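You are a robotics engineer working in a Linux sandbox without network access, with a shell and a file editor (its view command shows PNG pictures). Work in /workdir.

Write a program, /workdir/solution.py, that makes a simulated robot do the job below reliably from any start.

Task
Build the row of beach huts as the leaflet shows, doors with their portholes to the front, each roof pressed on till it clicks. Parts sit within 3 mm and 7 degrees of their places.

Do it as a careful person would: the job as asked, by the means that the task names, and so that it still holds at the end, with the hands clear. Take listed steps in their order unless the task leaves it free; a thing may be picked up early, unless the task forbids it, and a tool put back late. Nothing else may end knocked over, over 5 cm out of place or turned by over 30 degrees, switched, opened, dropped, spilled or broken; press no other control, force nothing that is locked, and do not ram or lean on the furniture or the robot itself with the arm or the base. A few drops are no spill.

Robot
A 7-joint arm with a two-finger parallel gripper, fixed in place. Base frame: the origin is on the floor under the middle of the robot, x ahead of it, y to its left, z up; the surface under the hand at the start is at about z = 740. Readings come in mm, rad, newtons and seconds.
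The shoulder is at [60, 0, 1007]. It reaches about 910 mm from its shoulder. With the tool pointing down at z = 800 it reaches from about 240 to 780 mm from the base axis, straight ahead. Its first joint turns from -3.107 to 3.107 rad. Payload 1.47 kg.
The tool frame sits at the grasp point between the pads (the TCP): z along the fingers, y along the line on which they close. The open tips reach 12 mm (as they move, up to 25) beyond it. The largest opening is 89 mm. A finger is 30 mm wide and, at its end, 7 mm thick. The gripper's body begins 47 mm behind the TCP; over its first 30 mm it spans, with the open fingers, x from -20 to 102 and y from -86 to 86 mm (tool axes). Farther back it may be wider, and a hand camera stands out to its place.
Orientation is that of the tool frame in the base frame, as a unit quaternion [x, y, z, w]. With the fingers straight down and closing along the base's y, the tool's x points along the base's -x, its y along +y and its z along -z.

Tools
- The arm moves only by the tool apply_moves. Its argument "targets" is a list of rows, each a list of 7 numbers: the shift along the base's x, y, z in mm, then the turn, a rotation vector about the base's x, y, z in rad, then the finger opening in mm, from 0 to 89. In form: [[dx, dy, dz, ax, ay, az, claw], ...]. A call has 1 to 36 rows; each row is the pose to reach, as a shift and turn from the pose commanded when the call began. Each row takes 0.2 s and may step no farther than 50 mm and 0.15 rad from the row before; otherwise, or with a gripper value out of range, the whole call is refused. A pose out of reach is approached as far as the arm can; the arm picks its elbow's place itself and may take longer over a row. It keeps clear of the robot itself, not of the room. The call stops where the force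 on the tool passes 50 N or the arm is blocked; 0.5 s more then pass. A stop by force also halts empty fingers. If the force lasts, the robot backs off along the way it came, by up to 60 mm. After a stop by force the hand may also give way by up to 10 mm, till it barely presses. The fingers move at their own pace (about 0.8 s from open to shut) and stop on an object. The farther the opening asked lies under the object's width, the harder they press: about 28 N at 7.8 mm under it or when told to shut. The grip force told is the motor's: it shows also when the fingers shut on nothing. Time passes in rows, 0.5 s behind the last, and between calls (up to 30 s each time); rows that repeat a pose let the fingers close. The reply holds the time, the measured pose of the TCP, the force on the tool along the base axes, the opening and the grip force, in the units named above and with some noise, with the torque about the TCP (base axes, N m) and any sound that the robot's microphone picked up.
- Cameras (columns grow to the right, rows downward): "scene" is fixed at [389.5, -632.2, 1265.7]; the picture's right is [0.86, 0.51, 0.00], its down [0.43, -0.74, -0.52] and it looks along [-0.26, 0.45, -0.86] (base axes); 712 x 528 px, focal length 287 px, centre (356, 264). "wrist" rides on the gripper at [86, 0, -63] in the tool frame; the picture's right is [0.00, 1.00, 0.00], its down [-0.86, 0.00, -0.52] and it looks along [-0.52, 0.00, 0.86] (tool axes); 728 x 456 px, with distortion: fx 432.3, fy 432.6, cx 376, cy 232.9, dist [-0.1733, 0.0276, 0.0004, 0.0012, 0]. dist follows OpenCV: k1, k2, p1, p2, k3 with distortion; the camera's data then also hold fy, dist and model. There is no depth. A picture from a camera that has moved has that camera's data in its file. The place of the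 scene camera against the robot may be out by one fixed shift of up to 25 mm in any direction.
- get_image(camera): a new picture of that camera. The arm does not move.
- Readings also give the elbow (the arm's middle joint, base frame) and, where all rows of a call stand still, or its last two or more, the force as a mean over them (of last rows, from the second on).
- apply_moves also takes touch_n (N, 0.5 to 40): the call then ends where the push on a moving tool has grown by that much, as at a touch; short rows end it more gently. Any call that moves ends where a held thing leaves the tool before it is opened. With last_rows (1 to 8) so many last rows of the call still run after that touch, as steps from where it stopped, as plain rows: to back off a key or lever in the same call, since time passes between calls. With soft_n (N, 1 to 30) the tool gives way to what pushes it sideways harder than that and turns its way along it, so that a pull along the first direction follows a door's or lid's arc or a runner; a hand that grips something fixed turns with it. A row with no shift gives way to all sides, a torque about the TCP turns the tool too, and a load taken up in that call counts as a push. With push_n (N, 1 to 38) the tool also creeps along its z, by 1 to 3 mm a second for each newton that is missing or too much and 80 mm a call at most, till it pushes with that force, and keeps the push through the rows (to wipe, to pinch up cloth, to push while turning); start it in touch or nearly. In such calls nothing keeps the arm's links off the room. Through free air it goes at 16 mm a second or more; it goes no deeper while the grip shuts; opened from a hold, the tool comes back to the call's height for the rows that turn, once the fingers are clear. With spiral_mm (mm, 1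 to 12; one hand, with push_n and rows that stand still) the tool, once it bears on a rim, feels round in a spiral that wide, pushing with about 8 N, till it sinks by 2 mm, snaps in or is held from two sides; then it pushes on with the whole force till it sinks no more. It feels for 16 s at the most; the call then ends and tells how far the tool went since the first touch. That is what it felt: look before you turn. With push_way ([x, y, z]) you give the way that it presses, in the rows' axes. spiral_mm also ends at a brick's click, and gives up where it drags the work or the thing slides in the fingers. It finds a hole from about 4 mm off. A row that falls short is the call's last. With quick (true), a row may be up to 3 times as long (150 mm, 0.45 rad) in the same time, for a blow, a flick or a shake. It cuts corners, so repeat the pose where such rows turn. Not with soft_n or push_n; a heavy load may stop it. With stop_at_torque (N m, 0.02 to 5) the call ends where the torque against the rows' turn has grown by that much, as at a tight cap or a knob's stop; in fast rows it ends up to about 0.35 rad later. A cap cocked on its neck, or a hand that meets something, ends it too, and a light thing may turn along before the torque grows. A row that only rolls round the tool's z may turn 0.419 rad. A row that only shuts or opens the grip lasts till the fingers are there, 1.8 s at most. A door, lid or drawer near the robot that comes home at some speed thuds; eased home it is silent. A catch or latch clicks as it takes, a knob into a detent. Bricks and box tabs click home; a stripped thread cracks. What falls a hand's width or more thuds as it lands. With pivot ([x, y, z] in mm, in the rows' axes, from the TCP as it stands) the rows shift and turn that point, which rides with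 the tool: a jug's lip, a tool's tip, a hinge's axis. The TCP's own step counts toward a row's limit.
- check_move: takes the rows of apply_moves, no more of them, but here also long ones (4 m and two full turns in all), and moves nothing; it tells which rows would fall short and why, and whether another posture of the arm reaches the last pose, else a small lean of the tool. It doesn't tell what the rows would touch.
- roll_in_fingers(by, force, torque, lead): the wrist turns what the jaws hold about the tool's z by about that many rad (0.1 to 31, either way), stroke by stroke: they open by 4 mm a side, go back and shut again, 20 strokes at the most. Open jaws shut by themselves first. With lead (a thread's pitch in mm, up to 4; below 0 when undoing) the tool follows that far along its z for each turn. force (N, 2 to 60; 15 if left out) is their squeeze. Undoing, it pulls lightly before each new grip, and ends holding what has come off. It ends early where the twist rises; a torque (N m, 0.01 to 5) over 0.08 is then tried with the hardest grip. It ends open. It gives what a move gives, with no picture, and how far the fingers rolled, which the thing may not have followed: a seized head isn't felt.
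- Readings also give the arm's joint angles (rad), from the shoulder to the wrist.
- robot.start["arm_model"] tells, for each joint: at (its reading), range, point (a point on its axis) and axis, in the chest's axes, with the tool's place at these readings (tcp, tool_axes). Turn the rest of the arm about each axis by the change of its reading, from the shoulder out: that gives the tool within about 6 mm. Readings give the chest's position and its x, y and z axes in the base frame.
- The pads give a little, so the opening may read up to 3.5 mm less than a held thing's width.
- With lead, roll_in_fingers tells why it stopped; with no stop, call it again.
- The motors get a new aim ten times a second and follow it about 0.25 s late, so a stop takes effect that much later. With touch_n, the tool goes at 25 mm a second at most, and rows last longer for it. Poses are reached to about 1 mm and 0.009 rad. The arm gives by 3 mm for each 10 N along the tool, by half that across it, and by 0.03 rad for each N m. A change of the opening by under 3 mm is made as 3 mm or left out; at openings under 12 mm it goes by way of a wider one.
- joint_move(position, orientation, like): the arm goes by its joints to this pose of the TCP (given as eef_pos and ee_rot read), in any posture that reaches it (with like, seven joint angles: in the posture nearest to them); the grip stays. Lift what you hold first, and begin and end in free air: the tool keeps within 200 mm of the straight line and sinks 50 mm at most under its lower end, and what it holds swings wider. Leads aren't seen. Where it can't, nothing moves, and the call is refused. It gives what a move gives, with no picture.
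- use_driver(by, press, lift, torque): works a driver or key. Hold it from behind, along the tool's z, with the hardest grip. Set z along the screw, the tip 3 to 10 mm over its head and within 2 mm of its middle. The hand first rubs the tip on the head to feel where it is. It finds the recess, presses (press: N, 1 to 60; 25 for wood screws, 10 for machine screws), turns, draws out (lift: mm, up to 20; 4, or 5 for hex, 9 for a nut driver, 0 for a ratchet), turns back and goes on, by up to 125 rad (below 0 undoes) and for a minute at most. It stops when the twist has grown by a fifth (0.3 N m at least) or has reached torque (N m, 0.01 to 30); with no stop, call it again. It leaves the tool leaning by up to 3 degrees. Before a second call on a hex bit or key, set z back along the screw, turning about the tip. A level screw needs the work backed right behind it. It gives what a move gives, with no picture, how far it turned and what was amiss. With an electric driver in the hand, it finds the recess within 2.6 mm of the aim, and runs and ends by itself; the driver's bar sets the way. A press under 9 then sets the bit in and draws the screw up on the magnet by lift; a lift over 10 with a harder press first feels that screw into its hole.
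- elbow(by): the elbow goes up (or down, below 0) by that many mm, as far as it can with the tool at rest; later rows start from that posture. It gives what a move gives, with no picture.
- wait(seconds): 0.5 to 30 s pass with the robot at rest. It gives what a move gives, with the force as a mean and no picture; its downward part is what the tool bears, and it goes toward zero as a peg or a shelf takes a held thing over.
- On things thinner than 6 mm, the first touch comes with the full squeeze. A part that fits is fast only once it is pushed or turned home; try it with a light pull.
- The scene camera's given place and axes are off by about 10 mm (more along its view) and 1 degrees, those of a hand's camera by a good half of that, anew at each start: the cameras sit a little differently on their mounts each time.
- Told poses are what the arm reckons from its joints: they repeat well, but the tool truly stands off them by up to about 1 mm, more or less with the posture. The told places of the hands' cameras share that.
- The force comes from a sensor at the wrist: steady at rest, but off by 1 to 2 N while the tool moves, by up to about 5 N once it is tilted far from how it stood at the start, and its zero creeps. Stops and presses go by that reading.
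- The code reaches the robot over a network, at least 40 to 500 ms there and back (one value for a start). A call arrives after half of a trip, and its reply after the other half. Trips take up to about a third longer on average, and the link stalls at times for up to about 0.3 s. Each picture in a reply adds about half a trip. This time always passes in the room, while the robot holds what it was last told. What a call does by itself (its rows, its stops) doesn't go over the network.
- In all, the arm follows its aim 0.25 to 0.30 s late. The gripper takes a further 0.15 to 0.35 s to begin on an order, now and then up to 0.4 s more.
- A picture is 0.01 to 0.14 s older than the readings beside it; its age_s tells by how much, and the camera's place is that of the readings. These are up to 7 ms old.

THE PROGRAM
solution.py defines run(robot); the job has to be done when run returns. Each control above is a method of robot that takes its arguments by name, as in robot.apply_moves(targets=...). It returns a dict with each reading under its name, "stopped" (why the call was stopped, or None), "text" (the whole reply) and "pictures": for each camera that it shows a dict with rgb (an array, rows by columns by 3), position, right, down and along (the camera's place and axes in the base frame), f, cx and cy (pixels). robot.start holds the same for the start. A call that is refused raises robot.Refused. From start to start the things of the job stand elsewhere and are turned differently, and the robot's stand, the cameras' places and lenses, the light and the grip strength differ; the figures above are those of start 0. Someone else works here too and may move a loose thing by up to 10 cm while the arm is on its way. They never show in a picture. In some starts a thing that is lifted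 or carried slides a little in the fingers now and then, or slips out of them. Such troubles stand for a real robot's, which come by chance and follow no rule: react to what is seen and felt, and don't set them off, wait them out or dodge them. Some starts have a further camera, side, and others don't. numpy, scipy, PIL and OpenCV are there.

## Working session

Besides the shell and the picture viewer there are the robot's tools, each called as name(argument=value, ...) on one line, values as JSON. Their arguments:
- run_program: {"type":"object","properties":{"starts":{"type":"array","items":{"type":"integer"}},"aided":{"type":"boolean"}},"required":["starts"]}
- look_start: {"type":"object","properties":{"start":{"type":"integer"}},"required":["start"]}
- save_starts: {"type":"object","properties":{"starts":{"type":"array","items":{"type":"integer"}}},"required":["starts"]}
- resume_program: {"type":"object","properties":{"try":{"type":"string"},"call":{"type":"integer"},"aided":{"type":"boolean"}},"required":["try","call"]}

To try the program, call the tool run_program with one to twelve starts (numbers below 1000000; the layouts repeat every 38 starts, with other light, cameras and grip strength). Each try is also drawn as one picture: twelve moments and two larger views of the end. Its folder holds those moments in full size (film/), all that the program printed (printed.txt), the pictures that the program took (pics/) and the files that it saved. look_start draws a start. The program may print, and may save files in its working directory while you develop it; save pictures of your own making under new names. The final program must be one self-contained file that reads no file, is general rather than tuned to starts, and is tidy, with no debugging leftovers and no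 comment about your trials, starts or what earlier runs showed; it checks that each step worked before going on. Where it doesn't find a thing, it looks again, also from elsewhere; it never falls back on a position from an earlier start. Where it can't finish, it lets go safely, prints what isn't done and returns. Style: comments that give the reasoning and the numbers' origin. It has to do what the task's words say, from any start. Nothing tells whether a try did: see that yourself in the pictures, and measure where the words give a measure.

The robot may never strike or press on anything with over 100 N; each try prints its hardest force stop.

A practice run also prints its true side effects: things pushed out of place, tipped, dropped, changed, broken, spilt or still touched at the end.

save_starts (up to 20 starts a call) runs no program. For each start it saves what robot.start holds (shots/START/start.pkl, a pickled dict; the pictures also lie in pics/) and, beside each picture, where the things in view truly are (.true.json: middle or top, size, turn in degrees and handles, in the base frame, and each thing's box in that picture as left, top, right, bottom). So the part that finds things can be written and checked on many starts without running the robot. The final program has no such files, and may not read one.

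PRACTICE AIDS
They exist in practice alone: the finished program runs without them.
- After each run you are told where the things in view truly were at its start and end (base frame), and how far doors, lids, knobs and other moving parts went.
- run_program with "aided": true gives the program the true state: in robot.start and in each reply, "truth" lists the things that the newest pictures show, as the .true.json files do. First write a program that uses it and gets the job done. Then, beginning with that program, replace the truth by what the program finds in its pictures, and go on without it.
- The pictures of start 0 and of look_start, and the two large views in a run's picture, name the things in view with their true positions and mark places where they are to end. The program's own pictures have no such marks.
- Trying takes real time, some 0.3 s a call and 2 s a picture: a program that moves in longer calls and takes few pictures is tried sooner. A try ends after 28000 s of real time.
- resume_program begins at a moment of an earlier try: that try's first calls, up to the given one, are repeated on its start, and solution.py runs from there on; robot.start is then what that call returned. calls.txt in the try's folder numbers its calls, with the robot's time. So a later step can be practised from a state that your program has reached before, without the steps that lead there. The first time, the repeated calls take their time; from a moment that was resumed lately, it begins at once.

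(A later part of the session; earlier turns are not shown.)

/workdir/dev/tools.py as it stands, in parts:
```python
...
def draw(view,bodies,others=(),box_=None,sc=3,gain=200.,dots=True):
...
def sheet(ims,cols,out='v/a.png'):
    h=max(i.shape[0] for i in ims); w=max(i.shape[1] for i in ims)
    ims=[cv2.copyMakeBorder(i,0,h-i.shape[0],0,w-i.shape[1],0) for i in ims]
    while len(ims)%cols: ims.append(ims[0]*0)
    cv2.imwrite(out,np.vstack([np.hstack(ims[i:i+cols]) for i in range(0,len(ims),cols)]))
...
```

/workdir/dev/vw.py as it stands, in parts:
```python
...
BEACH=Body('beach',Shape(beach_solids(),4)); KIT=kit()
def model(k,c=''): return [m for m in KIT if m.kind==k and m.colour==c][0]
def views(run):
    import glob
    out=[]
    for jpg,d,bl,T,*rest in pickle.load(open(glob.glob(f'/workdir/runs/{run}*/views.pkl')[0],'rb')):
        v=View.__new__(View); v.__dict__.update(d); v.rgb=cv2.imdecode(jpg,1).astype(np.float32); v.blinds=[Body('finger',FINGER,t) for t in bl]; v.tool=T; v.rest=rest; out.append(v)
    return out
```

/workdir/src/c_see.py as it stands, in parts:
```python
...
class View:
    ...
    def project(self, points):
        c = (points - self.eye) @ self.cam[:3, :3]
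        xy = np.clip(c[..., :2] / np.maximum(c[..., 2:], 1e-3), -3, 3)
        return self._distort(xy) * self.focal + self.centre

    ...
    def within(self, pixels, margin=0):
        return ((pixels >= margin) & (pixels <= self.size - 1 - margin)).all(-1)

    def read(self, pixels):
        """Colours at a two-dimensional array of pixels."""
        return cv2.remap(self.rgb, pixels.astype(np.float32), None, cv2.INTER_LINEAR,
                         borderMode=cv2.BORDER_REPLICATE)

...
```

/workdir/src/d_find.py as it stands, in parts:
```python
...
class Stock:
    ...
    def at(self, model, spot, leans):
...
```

```bash
cd /workdir && cat src/g_survey.py src/h_plan.py
```

```text
# ----------------------------------------------------------------------------------------
# Taking stock
# ----------------------------------------------------------------------------------------


def calibrate(views, beach):
    """Fits the camera's place on the hand and the beach's pose to views from all round it.

    The beach's height has been felt and it lies level. Each view may stray by 0.3 mm, since
    the arm's reckoning does. Returns the mount and the share of edges met in each view.
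    """
    count = len(views)
    spread = np.r_[20, 20, 0.1, 0.002, 0.002, 0.2, [8] * 3, [0.02] * 3, ([0.3] * 3 + [0.001] * 3) * count]
    total = np.zeros(len(spread))
    for reach in (30, 20, 12, 6, 3, 3):
        outlines, motion = [Outline(view, beach, [], reach) for view in views], []
        for i, (view, outline) in enumerate(zip(views, outlines)):
            own = -outline.motion(view.eye) @ np.kron(np.eye(2), view.cam[:3, :3])
            motion.append(np.hstack([outline.motion(beach.middle), own, np.kron(np.eye(count)[i], own)]))
        step, met, _ = align(outlines, np.vstack(motion), np.diag(spread ** -2.0), -total, reach)
        total += step
        beach.T, mount = nudged(beach, step[:6]), pose(total[6:9], total[9:12])
        for view, stray in zip(views, total[12:].reshape(-1, 6)):
            view.cam = view.told @ mount @ pose(stray[:3], stray[3:])
    return mount, np.array([m.mean() for m in np.split(met, np.cumsum([o.count for o in outlines])[:-1])])


def read_leaflet(view, sheet):
    """The colours of the huts and of the doors from left to right, or None where they aren't plain.

    Steps 2 and 3 draw them in a falling row each. The eight spots are slid over the sheet till all
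    are strongly coloured, which also sets the sheet's own pose right.
    """
    spots = [(round(first + 20.2 * i), round(207.5 - 2.2 * i)) for first in (-77.6, 21.5) for i in range(4)]
    x, z = np.mgrid[-160:165, 175:235]
    tone = view.tone(view.read(view.project(apply(sheet.T @ SHEET, np.dstack([x, 0 * x, z])))))
    hues = unit(PAINT_TONE[[PAINTS.index(c) for c in COLOURS], :2] * (1, 2))
    strength = cv2.blur((tone[..., :2] - np.median(tone[..., :2], (0, 1))) * (1, 2) @ hues.T, (9, 9))
    under = np.array([strength[u + 80:u + 241, v - 195:v - 154] for u, v in spots])
    orders = np.array(list(itertools.permutations(range(4))))
    fits = [row[np.arange(4), :, :, orders].min(1) for row in (under[:4], under[4:])]
    worst = np.minimum(fits[0].max(0), fits[1].max(0))
    u, v = np.unravel_index(worst.argmax(), worst.shape)
    if worst[u, v] < 0.35:
        return None
    sheet.T = sheet.T @ pose((u - 80, 0, 0))
    return [[COLOURS[c] for c in orders[fit[:, u, v].argmax()]] for fit in fits]



class GiveUp(Exception):
    """The job can't go on; the text says why."""


class Survey:
    """Finds the beach, the leaflet, the trays and the parts. Places are in the beach's frame."""

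    BARE = np.array([80, -35, 0])    # bare sand between two sockets, where the beach's height is felt
    # The trays stand on either side of the beach; strays lie round them or farther out.
    NEAR = ((350, 30), (350, -160), (0, -190), (-350, -140), (-350, 30))
    FAR = ((400, 210), (-400, 210), (0, 30), (570, -60), (-570, -60), (200, -340), (-200, -340))

    def __init__(self, room):
        self.room, self.arm = room, room.arm
        self.beach = Body("beach", Shape(beach_solids(), 4))
        self.missing = kit()
        self.turns = itertools.cycle((30, 210, 70, 250))    # no place is seen twice from the same sides

    def look(self, place, turn, distance, lean=0):
        """A view of a place, with the camera turned by so many degrees from facing the leaflet."""
        B = self.room.beach.T
        return self.room.look_at(apply(B, place), heading(B[:3, 1]) + turn * DEG, distance, lean * DEG)

    def bearings(self):
        """Finds the beach and sets the camera true on it; returns the leaflet's rows of colours."""
        room = self.room
        for room.beach in self._guesses():
            # Until it has been seen, the leaflet is taken for a wall wherever it might stand.
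            wall = Shape([("white", apply(SHEET, box(both(320), (0, 2), (0, 300))))], 20)
            room.leaflet = Body("leaflet", wall, room.beach.T @ pose((0, 120, -20)))
            colours = self._read()
            if colours and any(self._gauge(attempt) for attempt in range(3)):
                return colours
        raise GiveUp("the beach and its leaflet weren't found")

    def _guesses(self):
        """Rough poses of the beach: from the start's pictures, then from a look all round."""
        room = self.room

        def locate(views):
            return locate_flat(self.beach, [Evidence(view) for view in views],
                               (300, 0, room.table + 20), 900, 10, np.arange(36) * 10 * DEG)

        pictures = [self.arm.robot.start["pictures"][name] for name in ("scene", "wrist")]
        fits = [locate([View(p, table_tone(p))]) for p in pictures if table_tone(p) is not None]
        for beach, _ in sorted(fits, key=lambda fit: -fit[1]):
            yield beach
        views = [room.look_at(480 * level(a) + room.table * EZ, a + 1.2, 520) for a in np.arange(-3, 4) * 0.55]
        if any(views):
            yield locate([view for view in views if view])[0]

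    def _read(self):
        room = self.room
        for turn in (20, -20):
            B, wide = room.beach.T, self.look((0, 90, 40), turn, 400, 15)
            if not wide:
                continue
            T = locate_sheet([Evidence(wide)], B @ pose((0, 190, -20)), heading(B[:3, 0]))
            sheet = Body("leaflet", Shape(sheet_solids(), 6), T)
            room.leaflet = Body("leaflet", Shape(easel_solids(), 20), T)
            close = room.look_at(apply(T @ SHEET, 170 * EZ), heading(T[:3, 1]) - 0.75 * turn * DEG, 270, 25 * DEG)
            if not close:
                continue
            # Reading sets the sheet right sideways; its outline, fitted before and after, does the rest.
            for _ in range(2):
                refine(sheet, [wide, close], spread=(15, 15, 4, 0.02, 0.02, 0.1), reaches=(30, 16, 8, 4, 3))
                colours = read_leaflet(close, sheet)
            if colours:
                room.leaflet.T = sheet.T
                return colours
        return None

    def find_beach(self, views):
        """Finds the beach in these views within 130 mm of where it was; what is built goes with it."""
        room, old = self.room, self.room.beach.T
        T = locate_flat(self.beach, [Evidence(view) for view in views], old[:3, 3], 130, 4,
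                        heading(old[:3, 0]) + np.arange(-45, 46, 3) * DEG)[0].T
        room.move_beach(T)
        beach = room.beach.at(T)
        met = refine(beach, views, room.built, (5, 5, 1, 0.001, 0.001, 0.05), (24, 12, 6, 3))
        room.move_beach(beach.T)
        return met

    def _gauge(self, attempt):
        """Feels the beach's height, then fits the camera's mount; tells whether all views agree."""
        room, arm = self.room, self.arm
        view = self.look((0, -10, 0), -25 + 40 * attempt, 240 + 50 * attempt)
        if not view:
            return False
        self.find_beach([view])
        felt = self._feel()
        views = [self.look((x, -10, 0), turn, 200)
                 for x, turn in ((-60, -50), (-60, -110), (0, 180), (60, 110), (60, 40))]
        views = [view for view in views if view]
        if felt is None or len(views) < 3:
            return False
        self.find_beach(views)
        if norm(apply(inverse(room.beach.T), felt) - self.BARE) > 15:
            return False    # it was moved meanwhile, so the fingers may have met something else
        room.beach.T = pose(np.r_[room.beach.T[:2, 3], felt[2]], heading(room.beach.T[:3, 0]) * EZ)
        mount, met = calibrate(views, room.beach)
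        log("gauge", felt, mount[:3, 3], met) #D
        if met.min() < 0.3:
            return False
        arm.mount, room.table = mount, felt[2] - 20
        balances = [view.own_balance for view in views if view.own_balance is not None]
        room.balance = np.median(balances or [room.balance], 0)
        return True

    def _feel(self):
        """The point at which the finger tips touch the bare sand, or None."""
        room, arm, B = self.room, self.arm, self.room.beach.T
        arm.grip(14)
        above = apply(B, self.BARE) + (tip_reach(14) + 16) * EZ
        for turn in (0, math.pi):
            T = pose(above, pointing_down(heading(B[:3, 0]) + turn))
            postures = arm.kinematics.postures(T)
            if postures and room.travel(shifted(T, 50 * EZ), postures[0][1]):
                touched = arm.creep(T, 25) or arm.creep(shifted(T, -30 * EZ))
                felt = apply(arm.T, tip_reach(arm.opening) * EZ)
                arm.claw = OPEN
                arm.line(shifted(T, 50 * EZ))
                return felt if touched else None
        return None

    def views_of(self, place, distance=330):
        """Three views of a place, from all round."""
        first = next(self.turns)
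        views = [self.look((*place, -10), first + a, distance) for a in (0, 120, 240)]
        return [view for view in views if view]

    def take_stock(self):
        """Finds the trays and every part."""
        room, B = self.room, self.room.beach.T
        views = [view for place in self.NEAR for view in self.views_of(place)]
        room.trays = []
        for side in (1, -1):
            centre = apply(B, (330 * side, -70, -12))
            facing = [view for view in views if view.within(view.project(centre), 30)]
            evidence = [Evidence(view) for view in facing]
            fits = [locate_flat(Body("tray", Shape(tray_solids() + racks, 5)), evidence, centre, 150, 4,
                                heading(B[:3, 0]) + np.arange(-30, 31, 3) * DEG) for racks in ([], rack_solids())]
            tray = max(fits, key=lambda fit: fit[1])[0]
            met = refine(tray, facing, spread=(5, 5, 0.1, 0.0005, 0.0005, 0.05), reaches=(24, 12, 6, 3))
            log("tray", [f[1] for f in fits], met) #D
            room.trays.append(tray)
        self._pick_out(views, (0, -70), (600, 300), False)
        self.search(self.FAR)

    def search(self, places):
        """Looks for the missing parts at one place after the other, till none is missing."""
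        for place in places:
            if self.missing:
                self._pick_out(self.views_of(place, 290), place, (200, 200), True)

    def _pick_out(self, views, place, half, fallen):
        room = self.room
        if len(views) < 2:
            return
        stock = Stock(views, room.bodies, room.beach.T @ pose((*place, 0)), half, room.table)
        for model in sorted(self.missing, key=lambda m: list(KINDS).index(m.kind)):
            kind = KINDS[model.kind]
            part = stock.find(model, kind.rests + kind.mishaps * fallen)
            if part:
                self.missing.remove(model)
                room.loose.append(part)
                log("found", part, apply(inverse(room.beach.T), part.middle).round(), round(math.acos(min(1, part.T[2, 2])) / DEG), round(part.likeness, 1), round(part.met, 2)) if fallen else None #D
        log("missing", *self.missing) #D

    def confirm(self, part, views):
        """Fits a part to new views; tells whether they show it about where it was."""
        others = [body for body in self.room.bodies if body is not part]
        seen = settle(part, [Evidence(view, others) for view in views], others, 3)
        log("    seen", part, (seen.middle - part.middle).round(1), (turn_between(part.T, seen.T) / DEG).round(1), f"{seen.likeness:.1f} {seen.met:.2f}") #D
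        if convincing(seen):
            part.T = seen.T
        return convincing(seen)

    def check_beach(self, views, others=()):
        """Fits the beach to new views, and finds it again if it has been moved."""
        room = self.room
        beach = room.beach.at(room.beach.T)
        met = refine(beach, views, [*room.built, *others], (2, 2, 0.3, 0.0003, 0.0003, 0.01), (8, 4, 3))
        log("    beach", (beach.middle - room.beach.middle).round(1), f"{met:.2f}") #D
        if met > 0.3:
            room.move_beach(beach.T)
            return True
        for _ in range(3):
            views = self.views_of((0, 0), 380)
            if views and self.find_beach(views) > 0.3:
                return False
        raise GiveUp("the beach wasn't found again")

    def review(self, point):
        """Takes stock anew round a point where something went amiss, and farther off if need be."""
        room = self.room
        place = apply(inverse(room.beach.T), point)[:2]
        views = self.views_of(place, 290)
        for part in [part for part in room.loose if norm(part.middle - point) < 110]:
            if not (views and self.confirm(part, views)):
                room.loose.remove(part)
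                self.missing.append(part)
        if self.missing:
            self._pick_out(views, place, (200, 200), True)
        self.search([place + 130 * level(a)[:2] for a in (0.8, 2.4, 3.9, 5.5)])
        self.search(sorted(self.NEAR + self.FAR, key=lambda other: norm(other - place)))


# ----------------------------------------------------------------------------------------
# Choosing a grasp that suits both where a part lies and where it is to go
# ----------------------------------------------------------------------------------------

HOVER = 45.0    # mm from which the hand comes in to a part, and to which it backs off


def lean_cost(down):
    """The cost of a tool whose z has this downward share: nothing when upright, 1 at 30 degrees."""
    return (np.arccos(np.clip(down, -1, 1)) / (30 * DEG)) ** 1.5


class Grasp:
    """The tool's pose H in a part's frame, the width between the pads, and a cost."""

    def __init__(self, H, width, cost):
        self.H, self.width, self.cost = H, width, cost


def grasps(part, goals):
    """The ways to lay the pads on a part with the tool not far from upright at either end; best first."""
    kind, down, found = KINDS[part.kind], -part.T[2, :3], []
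    downs, floor = np.array([-goal[2, :3] for goal in goals]), (part.shape.all @ down).max()
    for rank, hold in enumerate(kind.holds):
        if kind.round:    # the first line across it is the level one
            spins = [pose(turn=(heading(down) + a * DEG) * EZ) for a in range(90, 450, 15)]
            sides = [(apply(S, hold.axis), apply(S, hold.patch)) for S in spins]
        else:
            sides = [(hold.axis, hold.patch), (-hold.axis, hold.patch)]
        for (y, patch), tilt in itertools.product(sides, range(0, 360, 10)):
            z = apply(pose(turn=tilt * DEG * y), EY if y[2] else -EZ)
            if min(z @ down, (downs @ z).max()) < -0.05:
                continue
            R = np.array([np.cross(y, z), y, z]).T
            (u, v, w), slope = (patch @ R).T, down @ R
            base = 0.5 * rank + lean_cost(z @ down) + lean_cost((downs @ z).max())
            for aside in (0, 4, -4, 8, -8, 11, -11):
                # A finger's lowest corner stays 1.2 mm over what the part stands on.
                middle = u.mean() + aside
                corner = slope[:2] @ (middle, v[0]) + abs(slope[:2]) @ (15, hold.width / 2 + 7)
                deepest = (floor - 1.2 - corner) / max(slope[2], 0.01)
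                for tip in np.unique(np.minimum(w.max() + np.array([3, 1.5, 0, -2, -4, -7, -10, -14]), deepest)):
                    # The rubber covers a finger but for 1.5 mm round its rim.
                    share = ((abs(u - middle) < 13.5) & (w < tip - 1.4)).mean() / min(1, 27 / max(np.ptp(u), 1))
                    if share > 0.3:
                        cost = base + 4 * max(0, 1 - share) ** 1.5 + 0.05 * abs(aside) + 0.02 * max(tip - w.max(), 0)
                        found.append(Grasp(pose(R @ (middle, v[0], tip - tip_reach(hold.width)), R), hold.width, cost))
    return sorted(found, key=lambda grasp: grasp.cost)


class Berth:
    """The hand round a part: its pose, its opening, the way back from there, and the arm's postures."""

    def __init__(self, T, opening, way, cost, postures=()):
        self.T, self.opening, self.way, self.cost, self.postures = T, opening, way, cost, postures

    def back(self, by=HOVER):
        return shifted(self.T, by * self.way)


class Plan:
    def __init__(self, part, grasp, pick, goal, place, postures, cost):
        self.part, self.grasp, self.pick, self.goal, self.place = part, grasp, pick, goal, place
        self.postures, self.cost = postures, cost
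        self.rise = (place.T - goal @ grasp.H)[2, 3]    # how far short of the goal the part is let go


class Planner:
    """Plans for one part in the room as it stands; a grasp is given if it is in the hand already."""

    def __init__(self, room, part, grasp=None):
        self.room, self.part, self.grasp, self.known = room, part, grasp, {}
        self.others = [body for body in room.bodies if body is not part]

    def _gap(self, solids):
        floor = (solids[..., 2] - solids[..., 3]).min(-1) - self.room.table
        return np.minimum(clearance(solids, self.others, 6.0), floor)

    def berth(self, T, width, P):
        """The best berth at the tool's pose T with the part at P, or None."""
        part, shut = self.part.at(P), moved(T, hand_balls(width))
        if self._gap(shut) < 0.7 or clearance(shut, [part], 1.0) < -1.0:
            return None
        options, side = [], T[:3, 1]
        ways = [unit(EZ - side[2] * side)] + [-T[:3, 2]] * int(T[2, 2] > -0.98)
        # The pads stand 6 mm off the part where there is room for that, else 3.5.
        for way, (play, cost) in itertools.product(ways, ((6, 0), (3.5, 0.4))):
            hand = moved(T, hand_balls(width + 2 * play))
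            path = np.array([hand + np.r_[s * way, 0] for s in (0, 4, 10, 18, 28, HOVER)])
            gaps = self._gap(path)
            if gaps[0] > 0.7 and gaps[1:].min() > 1.2 and clearance(path, [part], 3.0).min() > 1.5:
                cost += 0.35 * max(0, 4.5 - gaps[1:].min()) ** 2
                options.append(Berth(T, width + 2 * play, way, cost))
                if cost < 0.4:
                    break
        return min(options, key=lambda berth: berth.cost, default=None)

    def _postures(self, T):
        """Postures for T; they change little with a small shift, so each is worked out once."""
        key = tuple(np.r_[(T[:3, 3] / 12).round(), (T[:3, 1:3] * 25).round().ravel()])
            room = self.room
            clear = (p for p in room.arm.kinematics.postures(T) if room.room_at([], None, [p[1]]) > 12)
            self.known[key] = list(itertools.islice(clear, 4))

    def reachable(self, T, width, P):
        """A berth with the arm's postures for it, or None."""
        postures = self._postures(T)
        berth = postures and self.berth(T, width, P)
        if not berth:
            return None
        berth.postures = postures
        return berth

    def setting(self, grasp, goal, drop):
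        """The berth in which the part is let go: at the goal, or where the fingers are in the way
        as little above it as will do."""
        T = goal @ grasp.H
        key = (grasp.width, *(T[:3] * (30, 30, 30, 2)).round().ravel())
            self.known[key] = None
            if T[2, 2] < 0.05 and self._postures(T):
                rises, hand = np.arange(0, drop + 0.5), moved(T, hand_balls(grasp.width))
                clear = self._gap(np.array([hand + (0, 0, rise, 0) for rise in rises])) > 0.7 + (rises > 0)
                up = rises[clear.argmax()] * EZ
                berth = self.known[key] = self.reachable(shifted(T, up), grasp.width, shifted(goal, up))
                if berth:
                    berth.cost += up[2] / max(drop, 1)

    def plan(self, goals, drop=0, limit=14.0):
        """The cheapest way to take the part to one of the goals, or None."""
        best, arm = None, self.room.arm
        for grasp in [self.grasp] if self.grasp else grasps(self.part, goals):
            if grasp.cost >= limit:
                break
            if self.grasp:
                pick = Berth(arm.T, arm.opening, EZ, 0, [(0, arm.joints)])
            else:
                pick = self.reachable(self.part.T @ grasp.H, grasp.width, self.part.T)
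            if not pick or grasp.cost + pick.cost + pick.postures[0][0] >= limit:
                continue
            least = lean_cost(max(-(goal @ grasp.H)[2, 2] for goal in goals))
            for goal in goals:
                cost = grasp.cost + pick.cost + lean_cost(-(goal @ grasp.H)[2, 2]) - least
                place = cost < limit and self.setting(grasp, goal, drop)
                for (a, p), (b, q) in itertools.product(pick.postures, place.postures if place else ()):
                    # Turning the last joint costs little; a change of the wrist's posture swings the part.
                    total = cost + place.cost + a + b + abs(p - q) @ (0, 0, 0.3, 0, 0.3, 0.1, 0.08)
                    if total < limit:
                        best, limit = Plan(self.part, grasp, pick, goal, place, (p, q), total), total - 0.15
        return best

    def aside(self):
        """A plan that leaves the part in the open and as near upright as one move can, or None."""
        kind = KINDS[self.part.kind]
        for low, high in ((0, 1), (60, 100), (100, 181)):
            leans = [lean for lean in kind.rests + kind.mishaps if low <= norm(np.array(lean)) < high]
            # What stands on a thin peg would topple.
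            if leans and (low or self.part.kind not in ("finial", "parasol")):
                plan = self._parking(leans)
                if plan:
                    return plan
        return self._parking([UPRIGHT])

    def _parking(self, leans):
        """A plan that sets the part down in one of these leans on the freest part of a tray, or None."""
        room, shape = self.room, self.part.shape
        spots = np.vstack([apply(tray.T, grid((80, 80), 20).reshape(-1, 3)) for tray in room.trays])
        things = [body for body in self.others if body not in room.trays]
        gaps = clearance(balls(spots + 8 * EZ, 0)[:, None], things, 110.0)
        flat = np.array([min(tray.distance(spot + grid((40, 40), 10).reshape(-1, 3) + 3 * EZ).min()
                             for tray in room.trays) > 0 for spot in spots])
        out = norm((spots - room.arm.kinematics.shoulder)[:, :2])
        spot = spots[np.argmax(gaps - 0.3 * abs(out - 480) - 1000 * ~flat)]
        goals = []
        for lean, yaw in itertools.product(leans, range(0, 360, 30)):
            R = (pose(turn=yaw * DEG * EZ) @ pose(turn=np.array(lean) * DEG))[:3, :3]
            goal = pose(np.r_[spot[:2] - (R @ shape.middle)[:2], spot[2] - (shape.all @ R[2]).min()], R)
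            # A lying part is left with its top towards the robot, the side from which it is taken next.
            handy = abs(R[2, 2]) > 0.5 or R[:2, 2] @ unit(spot[:2]) < -0.45
            if handy and clearance(balls(apply(goal, shape.skin), 0), things) > 6:
                goals.append(goal)
        return self.plan(goals) if goals else None


class Step:
    """One part of the model: its kind, its colour, the step it sits on (None: the beach) and where."""

    def __init__(self, kind, at, host=None, colour=""):
        self.kind, self.seat, self.host, self.colour = kind, pose(at), host, colour
        self.body, self.tries = None, 0

    def __str__(self):
        return f"{self.colour} {self.kind}".strip() + (f" on the {self.host}" if self.host else "")


def stages(huts, doors):
    """The leaflet's steps in their order, given its colours from left to right."""
    huts = [Step("hut", (x, 40.15, 0), None, colour) for x, colour in zip(HUT_X, huts)]
    doors = [Step("door", (0, -20.1, 0), hut, colour) for hut, colour in zip(huts, doors)]
    roofs = [Step("roof", (0, 0, 52), hut) for hut in huts]
    finials = [Step("finial", (0, 0, 22.2), roof) for roof in roofs]
    # The low things go first, so that the tall ones aren't in the hand's way.
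    extras = [Step("boat", (-95, -47, 0.3)), Step("buoy", (-22, -47, 0)),
              Step("parasol", (45, -47, 0)), Step("gull", (115, -47, 0))]
    return [huts, doors, roofs, finials, extras]
```

```bash
cd /workdir && ls runs | tail -5; grep -n "" runs/013_start20/log.txt | awk -F: '$1>=1' | cut -c1-150 | sed -n '1,400p' | grep -v "^[0-9]*:  *tap" | tail -120
```

```text
010_start9
011_start20
012_start20
013_start20
013_start8
92:    held [0.  0.1 0.2] 0.5 2.6 0.55 | [-0.3  0.1  4.6] -7.3 2.5 0.60 | 
93:    beach [-0.3  0.  -0.1] 0.59
94:    host [-0.1 -0.2  0.1] 0.43
95:    held [-0.   0.2  0.1] 0.0 2.5 0.56 | [-0.3  0.2  0.3] -0.0 2.5 0.57 | 
96:    beach [-0.1  0.1  0. ] 0.58
97:    host [ 0.1 -0.   0.1] 0.44
99:    in: left -2.1 [0.1 0.1 0.8]
100:    seen green door [-1. -1. -2.] [ 0.  -0.  -0.1] 2.6 0.73
101:    sits [ 1.4  0.3 -2. ] [ 0.  -0.  -0.1]
102:roof on the red hut: cost 0.0 tilts 0/0 w57.0 rise 0 call 249 view 63
103:    seen roof [ 0.9 -0.3  0.2] [ 0. -0.  0.] 0.2 0.43
104:    grip 56.7 57.0 [ 0.1 -0.2  0.6] [ 0.  -0.2 -0.2]
105:    held [ 1.3  0.2 -0.6] 2.5 2.1 0.45 | [ 1.8  0.1 -0.9] 2.8 2.1 0.47 | 
106:    beach [-0.5 -0.6  0.1] 0.47
107:    host [0.1 0.2 0.1] 0.49
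108:    held [ 0.3 -0.  -0.2] 0.2 2.2 0.48 | [ 0.2 -0.  -1. ] -2.4 2.2 0.50 | 
109:    beach [-0.  -0.1  0.1] 0.52
110:    host [-0.2 -0.   0. ] 0.54
113:    in: left 3.8 [-1.4 -0.6  3. ]
114:    ridge at 1.5     ! None ['heard: snap'] [-7.3  3.4 18.1] 18.3 276
115:pressed 18 [ 0.1 -0.2  0.7] [-7.3  3.4 18.1] 
116:    seen roof [-0.5 -0.9  3.6] [ 0.1 -0.1 -0.1] 2.1 0.55
117:    sits [-0.9 -0.5  3.6] [ 0.1 -0.1 -0.1]
118:roof on the yellow hut: cost 0.1 tilts 0/0 w57.0 rise 0 call 278 view 68
119:    seen roof [ 0.7 -0.4  0.2] [ 0.1 -0.1  0. ] 0.0 0.43
120:    grip 56.7 57.0 [-0.5 -0.6  0.4] [-0.1 -0.   0.1]
121:    held [ 0.9 -0.2 -1. ] 2.3 1.5 0.45 | [ 1.5 -0.1 -1.3] 2.5 1.5 0.47 | 
122:    beach [-0.1 -0.  -0.1] 0.50
123:    host [0.3 0.3 0.1] 0.48
124:    held [ 0.4  0.  -0.3] 0.1 2.0 0.48 | [ 1.5 -0.6 -1. ] 0.8 1.9 0.48 | 
125:    beach [0.1 0.3 0.2] 0.53
126:    host [-0.1  0.1  0. ] 0.55
155:  MISHAP roof: it didn't go in call 348 view 72
156:    held [ 0.2 -0.  -0.1] 0.1 -0.4 0.49 | [ 0.3 -0.1 -0.2] 0.2 -0.4 0.49 | 
157:    seen roof [0.1 0.3 0.5] [ 0.1 -0.1  0.4] -0.0 0.48
158:roof on the yellow hut: cost 0.0 tilts 0/0 w57.0 rise 0 call 359 view 74
159:    seen roof [ 0.5  0.1 -0.2] [-0.   0.   0.1] 0.4 0.44
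160:    grip 56.7 57.0 [-0.4  0.1  0.4] [-0.1  0.1  0.4]
161:    held [ 1.3  0.1 -0.9] 2.4 1.5 0.40 | [ 6.8  0.1 -1.2] 16.0 1.5 0.47 | 
162:    beach [ 0.1 -0.2  0.1] 0.52
163:    host [ 0.4 -0.3  0.1] 0.50
164:    held [ 0.5  0.  -0.4] -0.0 2.0 0.50 | [ 0.7  0.  -0.5] 0.0 2.0 0.49 | 
165:    beach [-0.1  0.1 -0.1] 0.53
166:    host [0.1 0.2 0.1] 0.57
171:    in: left 3.8 [-1.7 -0.6  2.3]
172:    ridge at 2.1     ! None ['heard: snap'] [-5.1  3.2 16.8] 18.3 390
173:pressed 18 [ 0.5 -0.   1. ] [-5.1  3.2 16.8] 
174:    seen roof [-1.3 -1.   3.8] [ 0.1 -0.1 -0.7] 2.1 0.51
175:    sits [-1.6 -0.1  3.8] [ 0.1 -0.1 -0.7]
176:roof on the green hut: cost 0.1 tilts 0/0 w57.0 rise 0 call 392 view 79
177:    seen roof [ 0.2  0.3 -0.8] [-0.  -0.   0.1] 0.5 0.43
178:    grip 56.7 57.0 [-0.6 -0.3  0.5] [ 0.2 -0.1  0.1]
179:    held [ 1.3  0.1 -0.7] 2.1 2.0 0.46 | [ 1.5  0.1 -1.7] -0.3 2.0 0.50 | 
180:    beach [ 0.1 -0.1  0.2] 0.50
181:    host [0.5 0.6 0. ] 0.51
182:    held [ 0.3 -0.  -0.2] 0.1 2.4 0.52 | [ 0.4 -0.  -0.3] 0.1 2.4 0.52 | 
183:    beach [-0.1 -0.1 -0.1] 0.53
184:    host [0.1 0.1 0.1] 0.62
213:  MISHAP roof: it didn't go in call 462 view 83
214:    held [ 0.2  0.  -0.1] 0.5 0.3 0.48 | [ 0.3  0.  -0.1] 0.5 0.3 0.48 | 
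215:    seen roof [0.5 0.1 0.2] [ 0.  -0.1  0.5] 0.4 0.47
216:roof on the green hut: cost 0.1 tilts 0/0 w57.0 rise 0 call 473 view 85
217:    seen roof [ 1.7  0.5 -2.1] [ 0.  0. -0.] 0.7 0.43
218:    grip 56.7 57.0 [-0.5  0.2  0.3] [0.4 0.6 0.5]
219:    held [ 1.2 -0.1 -0.8] 2.5 1.9 0.45 | [-1.5 -0.2  1. ] 1.5 2.1 0.47 | 
220:    beach [0.  0.3 0.2] 0.50
221:    host [ 0.6 -0.4  0. ] 0.51
222:    held [ 0.4  0.1 -0.3] 0.1 2.4 0.49 | [ 1.2 -0.4 -0.7] 0.8 2.3 0.51 | 
223:    beach [ 0.1 -0.1 -0.1] 0.52
224:    host [0.1 0.3 0.1] 0.61
229:    in: left 3.7 [-3.6 -1.1  1.9]
230:    ridge at 1.8     ! None ['heard: snap'] [-5.5  4.7 17.8] 20.7 504
231:pressed 18 [ 0.3 -0.9  0.3] [-5.5  4.7 17.8] 
232:    seen roof [-1.5 -0.9  3.5] [ 0.1 -0.1 -0.4] 2.2 0.53
233:    sits [-1.8  0.1  3.5] [ 0.1 -0.1 -0.4]
234:roof on the blue hut: cost 0.1 tilts 0/0 w57.0 rise 0 call 506 view 90
235:    seen roof [ 0.9  0.4 -2.1] [-1.5  2.1 -0.1] 0.8 0.48
236:    grip 56.7 57.0 [-0.9  0.2  0.1] [-0.   0.1  0.1]
237:    held [ 0.5 -0.1 -0.9] 0.1 1.9 0.48 | [-2.5  1.1  0.9] -1.3 2.1 0.50 | 
238:    beach [ 0.8  0.7 -0.4] 0.51
239:    host [-0.6 -0.1  0.1] 0.60
240:    held [ 0.2  0.  -0.2] -0.1 2.3 0.49 | [ 0.3  0.  -0.2] -0.1 2.3 0.50 | 
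241:    beach [ 0.2  0.7 -0. ] 0.49
242:    host [0.2 0.1 0.1] 0.77
271:  MISHAP roof: it didn't go in call 576 view 94
272:    held [-0.2 -0.4 -0. ] -1.5 -0.4 0.10 | [ 7.4 -0.1  9. ] 39.9 0.2 0.36 | SLID
273:    seen roof [ 3.3  2.2 -3.1] [-0.  0. -1.] -0.1 0.09
274:    seen roof [ 0.9  1.1 -2.5] [-3.   5.1  0.3] -1.2 0.17
275:found roof [-215. -200.    3.] 0 1.4 0.55
276:missing
277:roof on the blue hut: cost 0.1 tilts 0/0 w57.0 rise 0 call 596 view 99
278:    seen roof [ 0.2 -0.2 -0.7] [-0.   0.1  0.1] 0.8 0.44
279:    grip 57.3 57.0 [-1.   0.6  0.4] [0.1 0.2 0.5]
280:    held [ 0.9 -0.1 -1.1] 2.1 1.9 0.42 | [-1.6  0.1 -0.4] -1.5 2.0 0.48 | 
281:    beach [ 0.5  0.2 -0. ] 0.53
282:    host [1.  0.9 0.1] 0.59
283:    held [ 0.7  0.2 -0.5] 0.1 2.3 0.46 | [ 0.8  0.2 -0.6] 0.1 2.3 0.47 | 
284:    beach [1.7 1.9 0.1] 0.42
285:    host [2.5 3.  0.1] 0.67
299:    in: left 1.6 [-2.4 -1.2  5.6]
300:    ridge at 0.1 pressed 18 [ 0.9 -0.9 -0.5] [-4.4  6.1 17.2]     ! None ['heard: snap'] [-5.3  5.1 27.5] 20.7 647
301:pressed 28 [ 2.4 -3.7 -1.5] [-5.3  5.1 27.5] 
302:    seen roof [ 3.9  0.1 -4.5] [-0.1  0.   0.3] 2.3 0.53
303:    sits [ 3.4 -2.1 -4.7] [-0.1  0.   0.3]
304:finial on the roof on the red hut: cost 0.0 tilts 0/0 w13.0 rise 0 call 649 view 104
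305:    seen finial [-0.4  0.5 -0.5] [0.  0.  8.3] 2.6 0.56
306:    grip 12.9 13.0 [-1.1  0.3  0.1] [-0.3 -0.2  0. ]
307:    held [-0.2  0.1 -0.2] -0.1 -0.8 0.25 | [ 0.3  0.1 -0.7] -0.4 -0.8 0.26 | 
308:    beach [2.2 0.2 0.2] 0.39
309:    host [1.2 0.2 0. ] 0.03
310:    held [ 0.  0. -0.] 0.0 -0.8 0.29 | [ 0.4  0.  -0.4] -0.2 -0.9 0.29 | 
311:    beach [ 0.3 -0.2  0.2] 0.18
312:  MISHAP finial: it can't be put in as it is held call 669 view 111
313:    held [-0.   0.  -0.1] 0.3 0.8 0.19 | [ 1.  -0.  -1.1] -0.3 0.8 0.20 | 
314:    seen finial [0.6 0.1 0.4] [0.  0.  2.6] 2.0 0.31
315:finial on the roof on the red hut: cost 0.4 tilts 10/0 w13.0 rise 0 call 680 view 113
316:    seen finial [-0.4 -0.2  0.4] [ 0.  -0.  -1.4] 2.2 0.54
317:    grip 12.9 13.0 [-1.   0.1 -0.1] [0.1 0.2 0.1]
318:    held [0.  0.1 0. ] -0.4 -0.9 0.32 | [ 0.1  0.  -0. ] -0.6 -0.9 0.32 | 
319:    beach [ 0.1 -0.1  0. ] 0.01
```

```bash
cd /workdir && cat dev/tools.py dev/vw.py; sed -n '111,113p;127,154p;243,270p;286,299p' runs/013_start20/log.txt | cut -c1-110 | awk 'NR%2==1'; ls runs/013_start20
```

```text
import pickle,sys,os
exec(''.join(open(f'/workdir/src/{f}').read() for f in sorted(os.listdir('/workdir/src')) if f.endswith('.py') and f[0] in 'abcdefgh'))
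np.set_printoptions(precision=2,suppress=True,linewidth=200)
def draw(view,bodies,others=(),box_=None,sc=3,gain=200.,dots=True):
    if box_ is None:
        px=np.vstack([view.project(apply(b.T,b.shape.all)) for b in bodies]); lo=np.maximum(px.min(0)-10,0).astype(int); hi=np.minimum(px.max(0)+10,view.size).astype(int)
    else: lo,hi=np.array(box_[:2]),np.array(box_[2:])
    if (hi-lo).min()<5: return np.zeros((10,10,3),np.uint8)
    if sc>20: sc=sc/(hi-lo).max()
    im=view.rgb[lo[1]:hi[1],lo[0]:hi[0],::-1]; im=cv2.resize(im,None,fx=sc,fy=sc,interpolation=cv2.INTER_CUBIC); im=np.ascontiguousarray((255*np.clip(im/gain,0,1)**0.7).astype(np.uint8))
    for b in bodies:
        o=Outline(view,b,[x for x in list(others)+list(bodies) if x is not b],3)
        if not o.count: continue
        ok=(o.strength*np.exp(-.5*(o.offset/.7)**2)).max(1)
        for p,k in zip((o.pixel-lo+.5)*sc-.5,ok):
            cv2.circle(im,tuple(np.round(p*8).astype(int).tolist()),8 if sc>1.6 else 4,(255,255,0) if k>.15 else (255,0,255),-1,cv2.LINE_AA,3)
    return im
def sheet(ims,cols,out='v/a.png'):
    h=max(i.shape[0] for i in ims); w=max(i.shape[1] for i in ims)
    ims=[cv2.copyMakeBorder(i,0,h-i.shape[0],0,w-i.shape[1],0) for i in ims]
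    while len(ims)%cols: ims.append(ims[0]*0)
    cv2.imwrite(out,np.vstack([np.hstack(ims[i:i+cols]) for i in range(0,len(ims),cols)]))
def toolpose(r): return pose(r['eef_pos'],Rotation.from_quat(r['ee_rot']).as_matrix())
def readlog(run):
    L=pickle.load(open(f'/workdir/runs/{run}/log.pkl','rb'))
    for e in L: e['pic']['rgb']=cv2.imdecode(e['pic']['rgb'],1)
    return L
exec(open('/workdir/dev/tools.py').read())
BEACH=Body('beach',Shape(beach_solids(),4)); KIT=kit()
def model(k,c=''): return [m for m in KIT if m.kind==k and m.colour==c][0]
def views(run):
    import glob
    out=[]
    for jpg,d,bl,T,*rest in pickle.load(open(glob.glob(f'/workdir/runs/{run}*/views.pkl')[0],'rb')):
        v=View.__new__(View); v.__dict__.update(d); v.rgb=cv2.imdecode(jpg,1).astype(np.float32); v.blinds=[Body('finger',FINGER,t) for t in bl]; v.tool=T; v.rest=rest; out.append(v)
    return out
    tap [0. 0.] left 6.2 of 7.0 [-0.5  0.   0. ] [-0.6 -0.1]
    in: left 3.8 [-1.4 -0.6  3. ]
    tap [0. 0.] left 7.6 of 7.0 [-0.3 -0.5  0.6] [-0.9  0.1]
    tap [0.2 0.7] left 7.7 of 7.0 [-0.5 -0.4  1.2] [-0.5  0.2]
    tap [-0.7  0.2] left 7.7 of 7.0 [-0.7  0.   1.1] [-0.6  0.2]
    tap [-0.3 -0.6] left 7.8 of 7.0 [-0.7 -0.3  1. ] [-0.1  0. ]
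    tap [0.3 1.4] left 6.5 of 7.0 [ 0.  -1.9  0.9] [ 0.4 -0.3]
    tap [-1.3  0.4] left 7.8 of 7.0 [-0.2 -0.2  1.2] [-0.5 -0. ]
    tap [-0.5 -1.3] left 7.8 of 7.0 [-1.   0.1  1. ] [-0.4  0.4]
    tap [ 1.2 -0.7] left 4.6 of 7.0 [-0.6  0.   1.4] [0.2 0.2]
    tap [-1.7 -1.2] left 7.6 of 7.0 [-0.6  0.2  0.7] [-0.5  0.1]
    tap [ 1.  -1.8] left 4.8 of 7.0 [-0.6  0.8  1.4] [-0. -0.]
    tap [1.9 0.9] left 4.8 of 7.0 [ 0.3 -0.9  1.4] [-0.4 -0.9]
    tap [-0.7  2. ] left 7.8 of 7.0 [-0.5 -0.4  1.6] [ 0.1 -0.7]
    tap [-2.  -0.5] left 7.7 of 7.0 [-1.1  0.3  1.8] [-0.6 -0.6]
    tap [ 0.4 -2.1] left 4.7 of 7.0 [-1.3  0.2  1.6] [0.9 1. ]
    tap [0. 0.] left 7.5 of 7.0 [-1.5  0.5  0.3] [-0.4 -0.6]
    tap [0.1 0.7] left 4.7 of 7.0 [-0.2 -2.1  0.8] [ 1.2 -0.3]
    tap [-0.7  0.2] left 7.5 of 7.0 [-0.9  0.4  0.6] [-0.2  0. ]
    tap [-0.3 -0.6] left 7.4 of 7.0 [-1.1  0.6  0.6] [-0.2 -0.1]
    tap [0.3 1.4] left 7.3 of 7.0 [-0.9  0.5  0.6] [-0.2 -0.4]
    tap [-1.3  0.4] left 7.5 of 7.0 [-0.9  0.7  0.4] [-0.3 -0.5]
    tap [-0.5 -1.3] left 7.5 of 7.0 [-0.7  0.6 -0.2] [-0.6  0.1]
    tap [ 1.3 -0.6] left 4.6 of 7.0 [-0.7  0.1  0.3] [ 0.3 -0. ]
    tap [-1.7 -1.2] left 7.7 of 7.0 [-0.8  0.9  0.3] [-0.1  0.3]
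    tap [ 1.1 -1.8] left 7.6 of 7.0 [-0.9  0.8 -0.1] [-0.6  0.2]
    tap [1.9 0.9] left 4.7 of 7.0 [-0.4  0.6  0.7] [ 0.1 -0.7]
    tap [-0.7  2. ] left 7.3 of 7.0 [-0.4  0.1  0.5] [ 0.2 -0.6]
    tap [-2.  -0.5] left 9.0 of 7.0 [-0.9  0.8  0.5] [ 0.1 -0.5]
    tap [ 0.4 -2.1] left 9.5 of 7.0 [-1.4  1.4  0.4] [-0.1  0.6]
    tap [0. 0.] left 5.8 of 7.0 [-1.1  0.2  0.8] [ 0.1 -0.7]
    tap [0.1 0.7] left 5.8 of 7.0 [-1.   0.7  1. ] [-0.6 -0.4]
    tap [-0.7  0.2] left 5.7 of 7.0 [-0.8  0.7  0.8] [ 0.1 -0.1]
    tap [-0.3 -0.6] left 5.7 of 7.0 [-0.8  0.   0.8] [ 0.  -0.1]
    tap [0.3 1.4] left 5.8 of 7.0 [-1.2  0.1  0.6] [ 0.4 -0.2]
    tap [-1.4  0.4] left 5.6 of 7.0 [-1.2  0.2  0.7] [ 0.2 -0.4]
    in: left 1.6 [-2.4 -1.2  5.6]
calls.txt
film
film.png
log.txt
pics
printed.txt
solution.py
views.pkl
```

View /workdir/runs/013_start20/film.png

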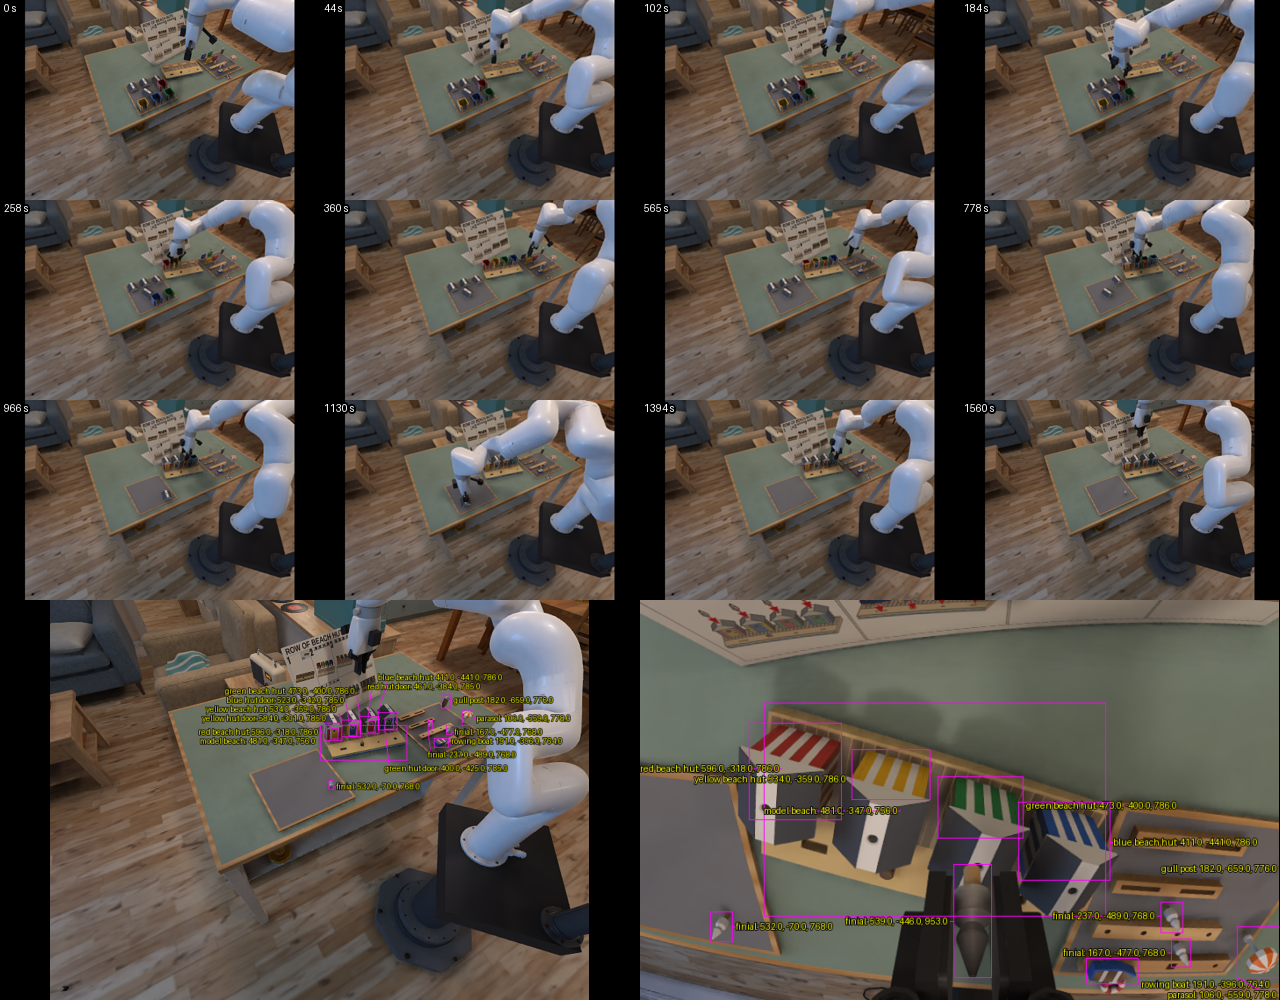

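```bash
cd /workdir && export OMP_NUM_THREADS=1 OPENBLAS_NUM_THREADS=1 && cat > dev/t.py <<'E'
exec(open('/workdir/dev/vw.py').read())
V=views('013_start20')
def bodies(v): 
    return [(model(k,c) if k not in('beach','tray','leaflet') else BEACH).at(T) for k,c,T in v.rest[1] if k not in('tray','leaflet')]
ims=[]
for i in (66,67,103,105):
    v=V[i]; B=bodies(v); print(i,v.rest[0],v.rest[2] and v.rest[2][0])
    bs=[b for b in B if b.kind in('roof','hut') and v.within(v.project(b.middle),0)]
    if v.rest[2]: bs.append(model(*v.rest[2][:2]).at(v.tool@v.rest[2][2]))
    ims.append(draw(v,bs,box_=(180,60,600,456),sc=1.7))
sheet(ims,2)
E
python3 dev/t.py
```

```text
66 263 roof
67 278 None
103 649 None
105 653 None
```

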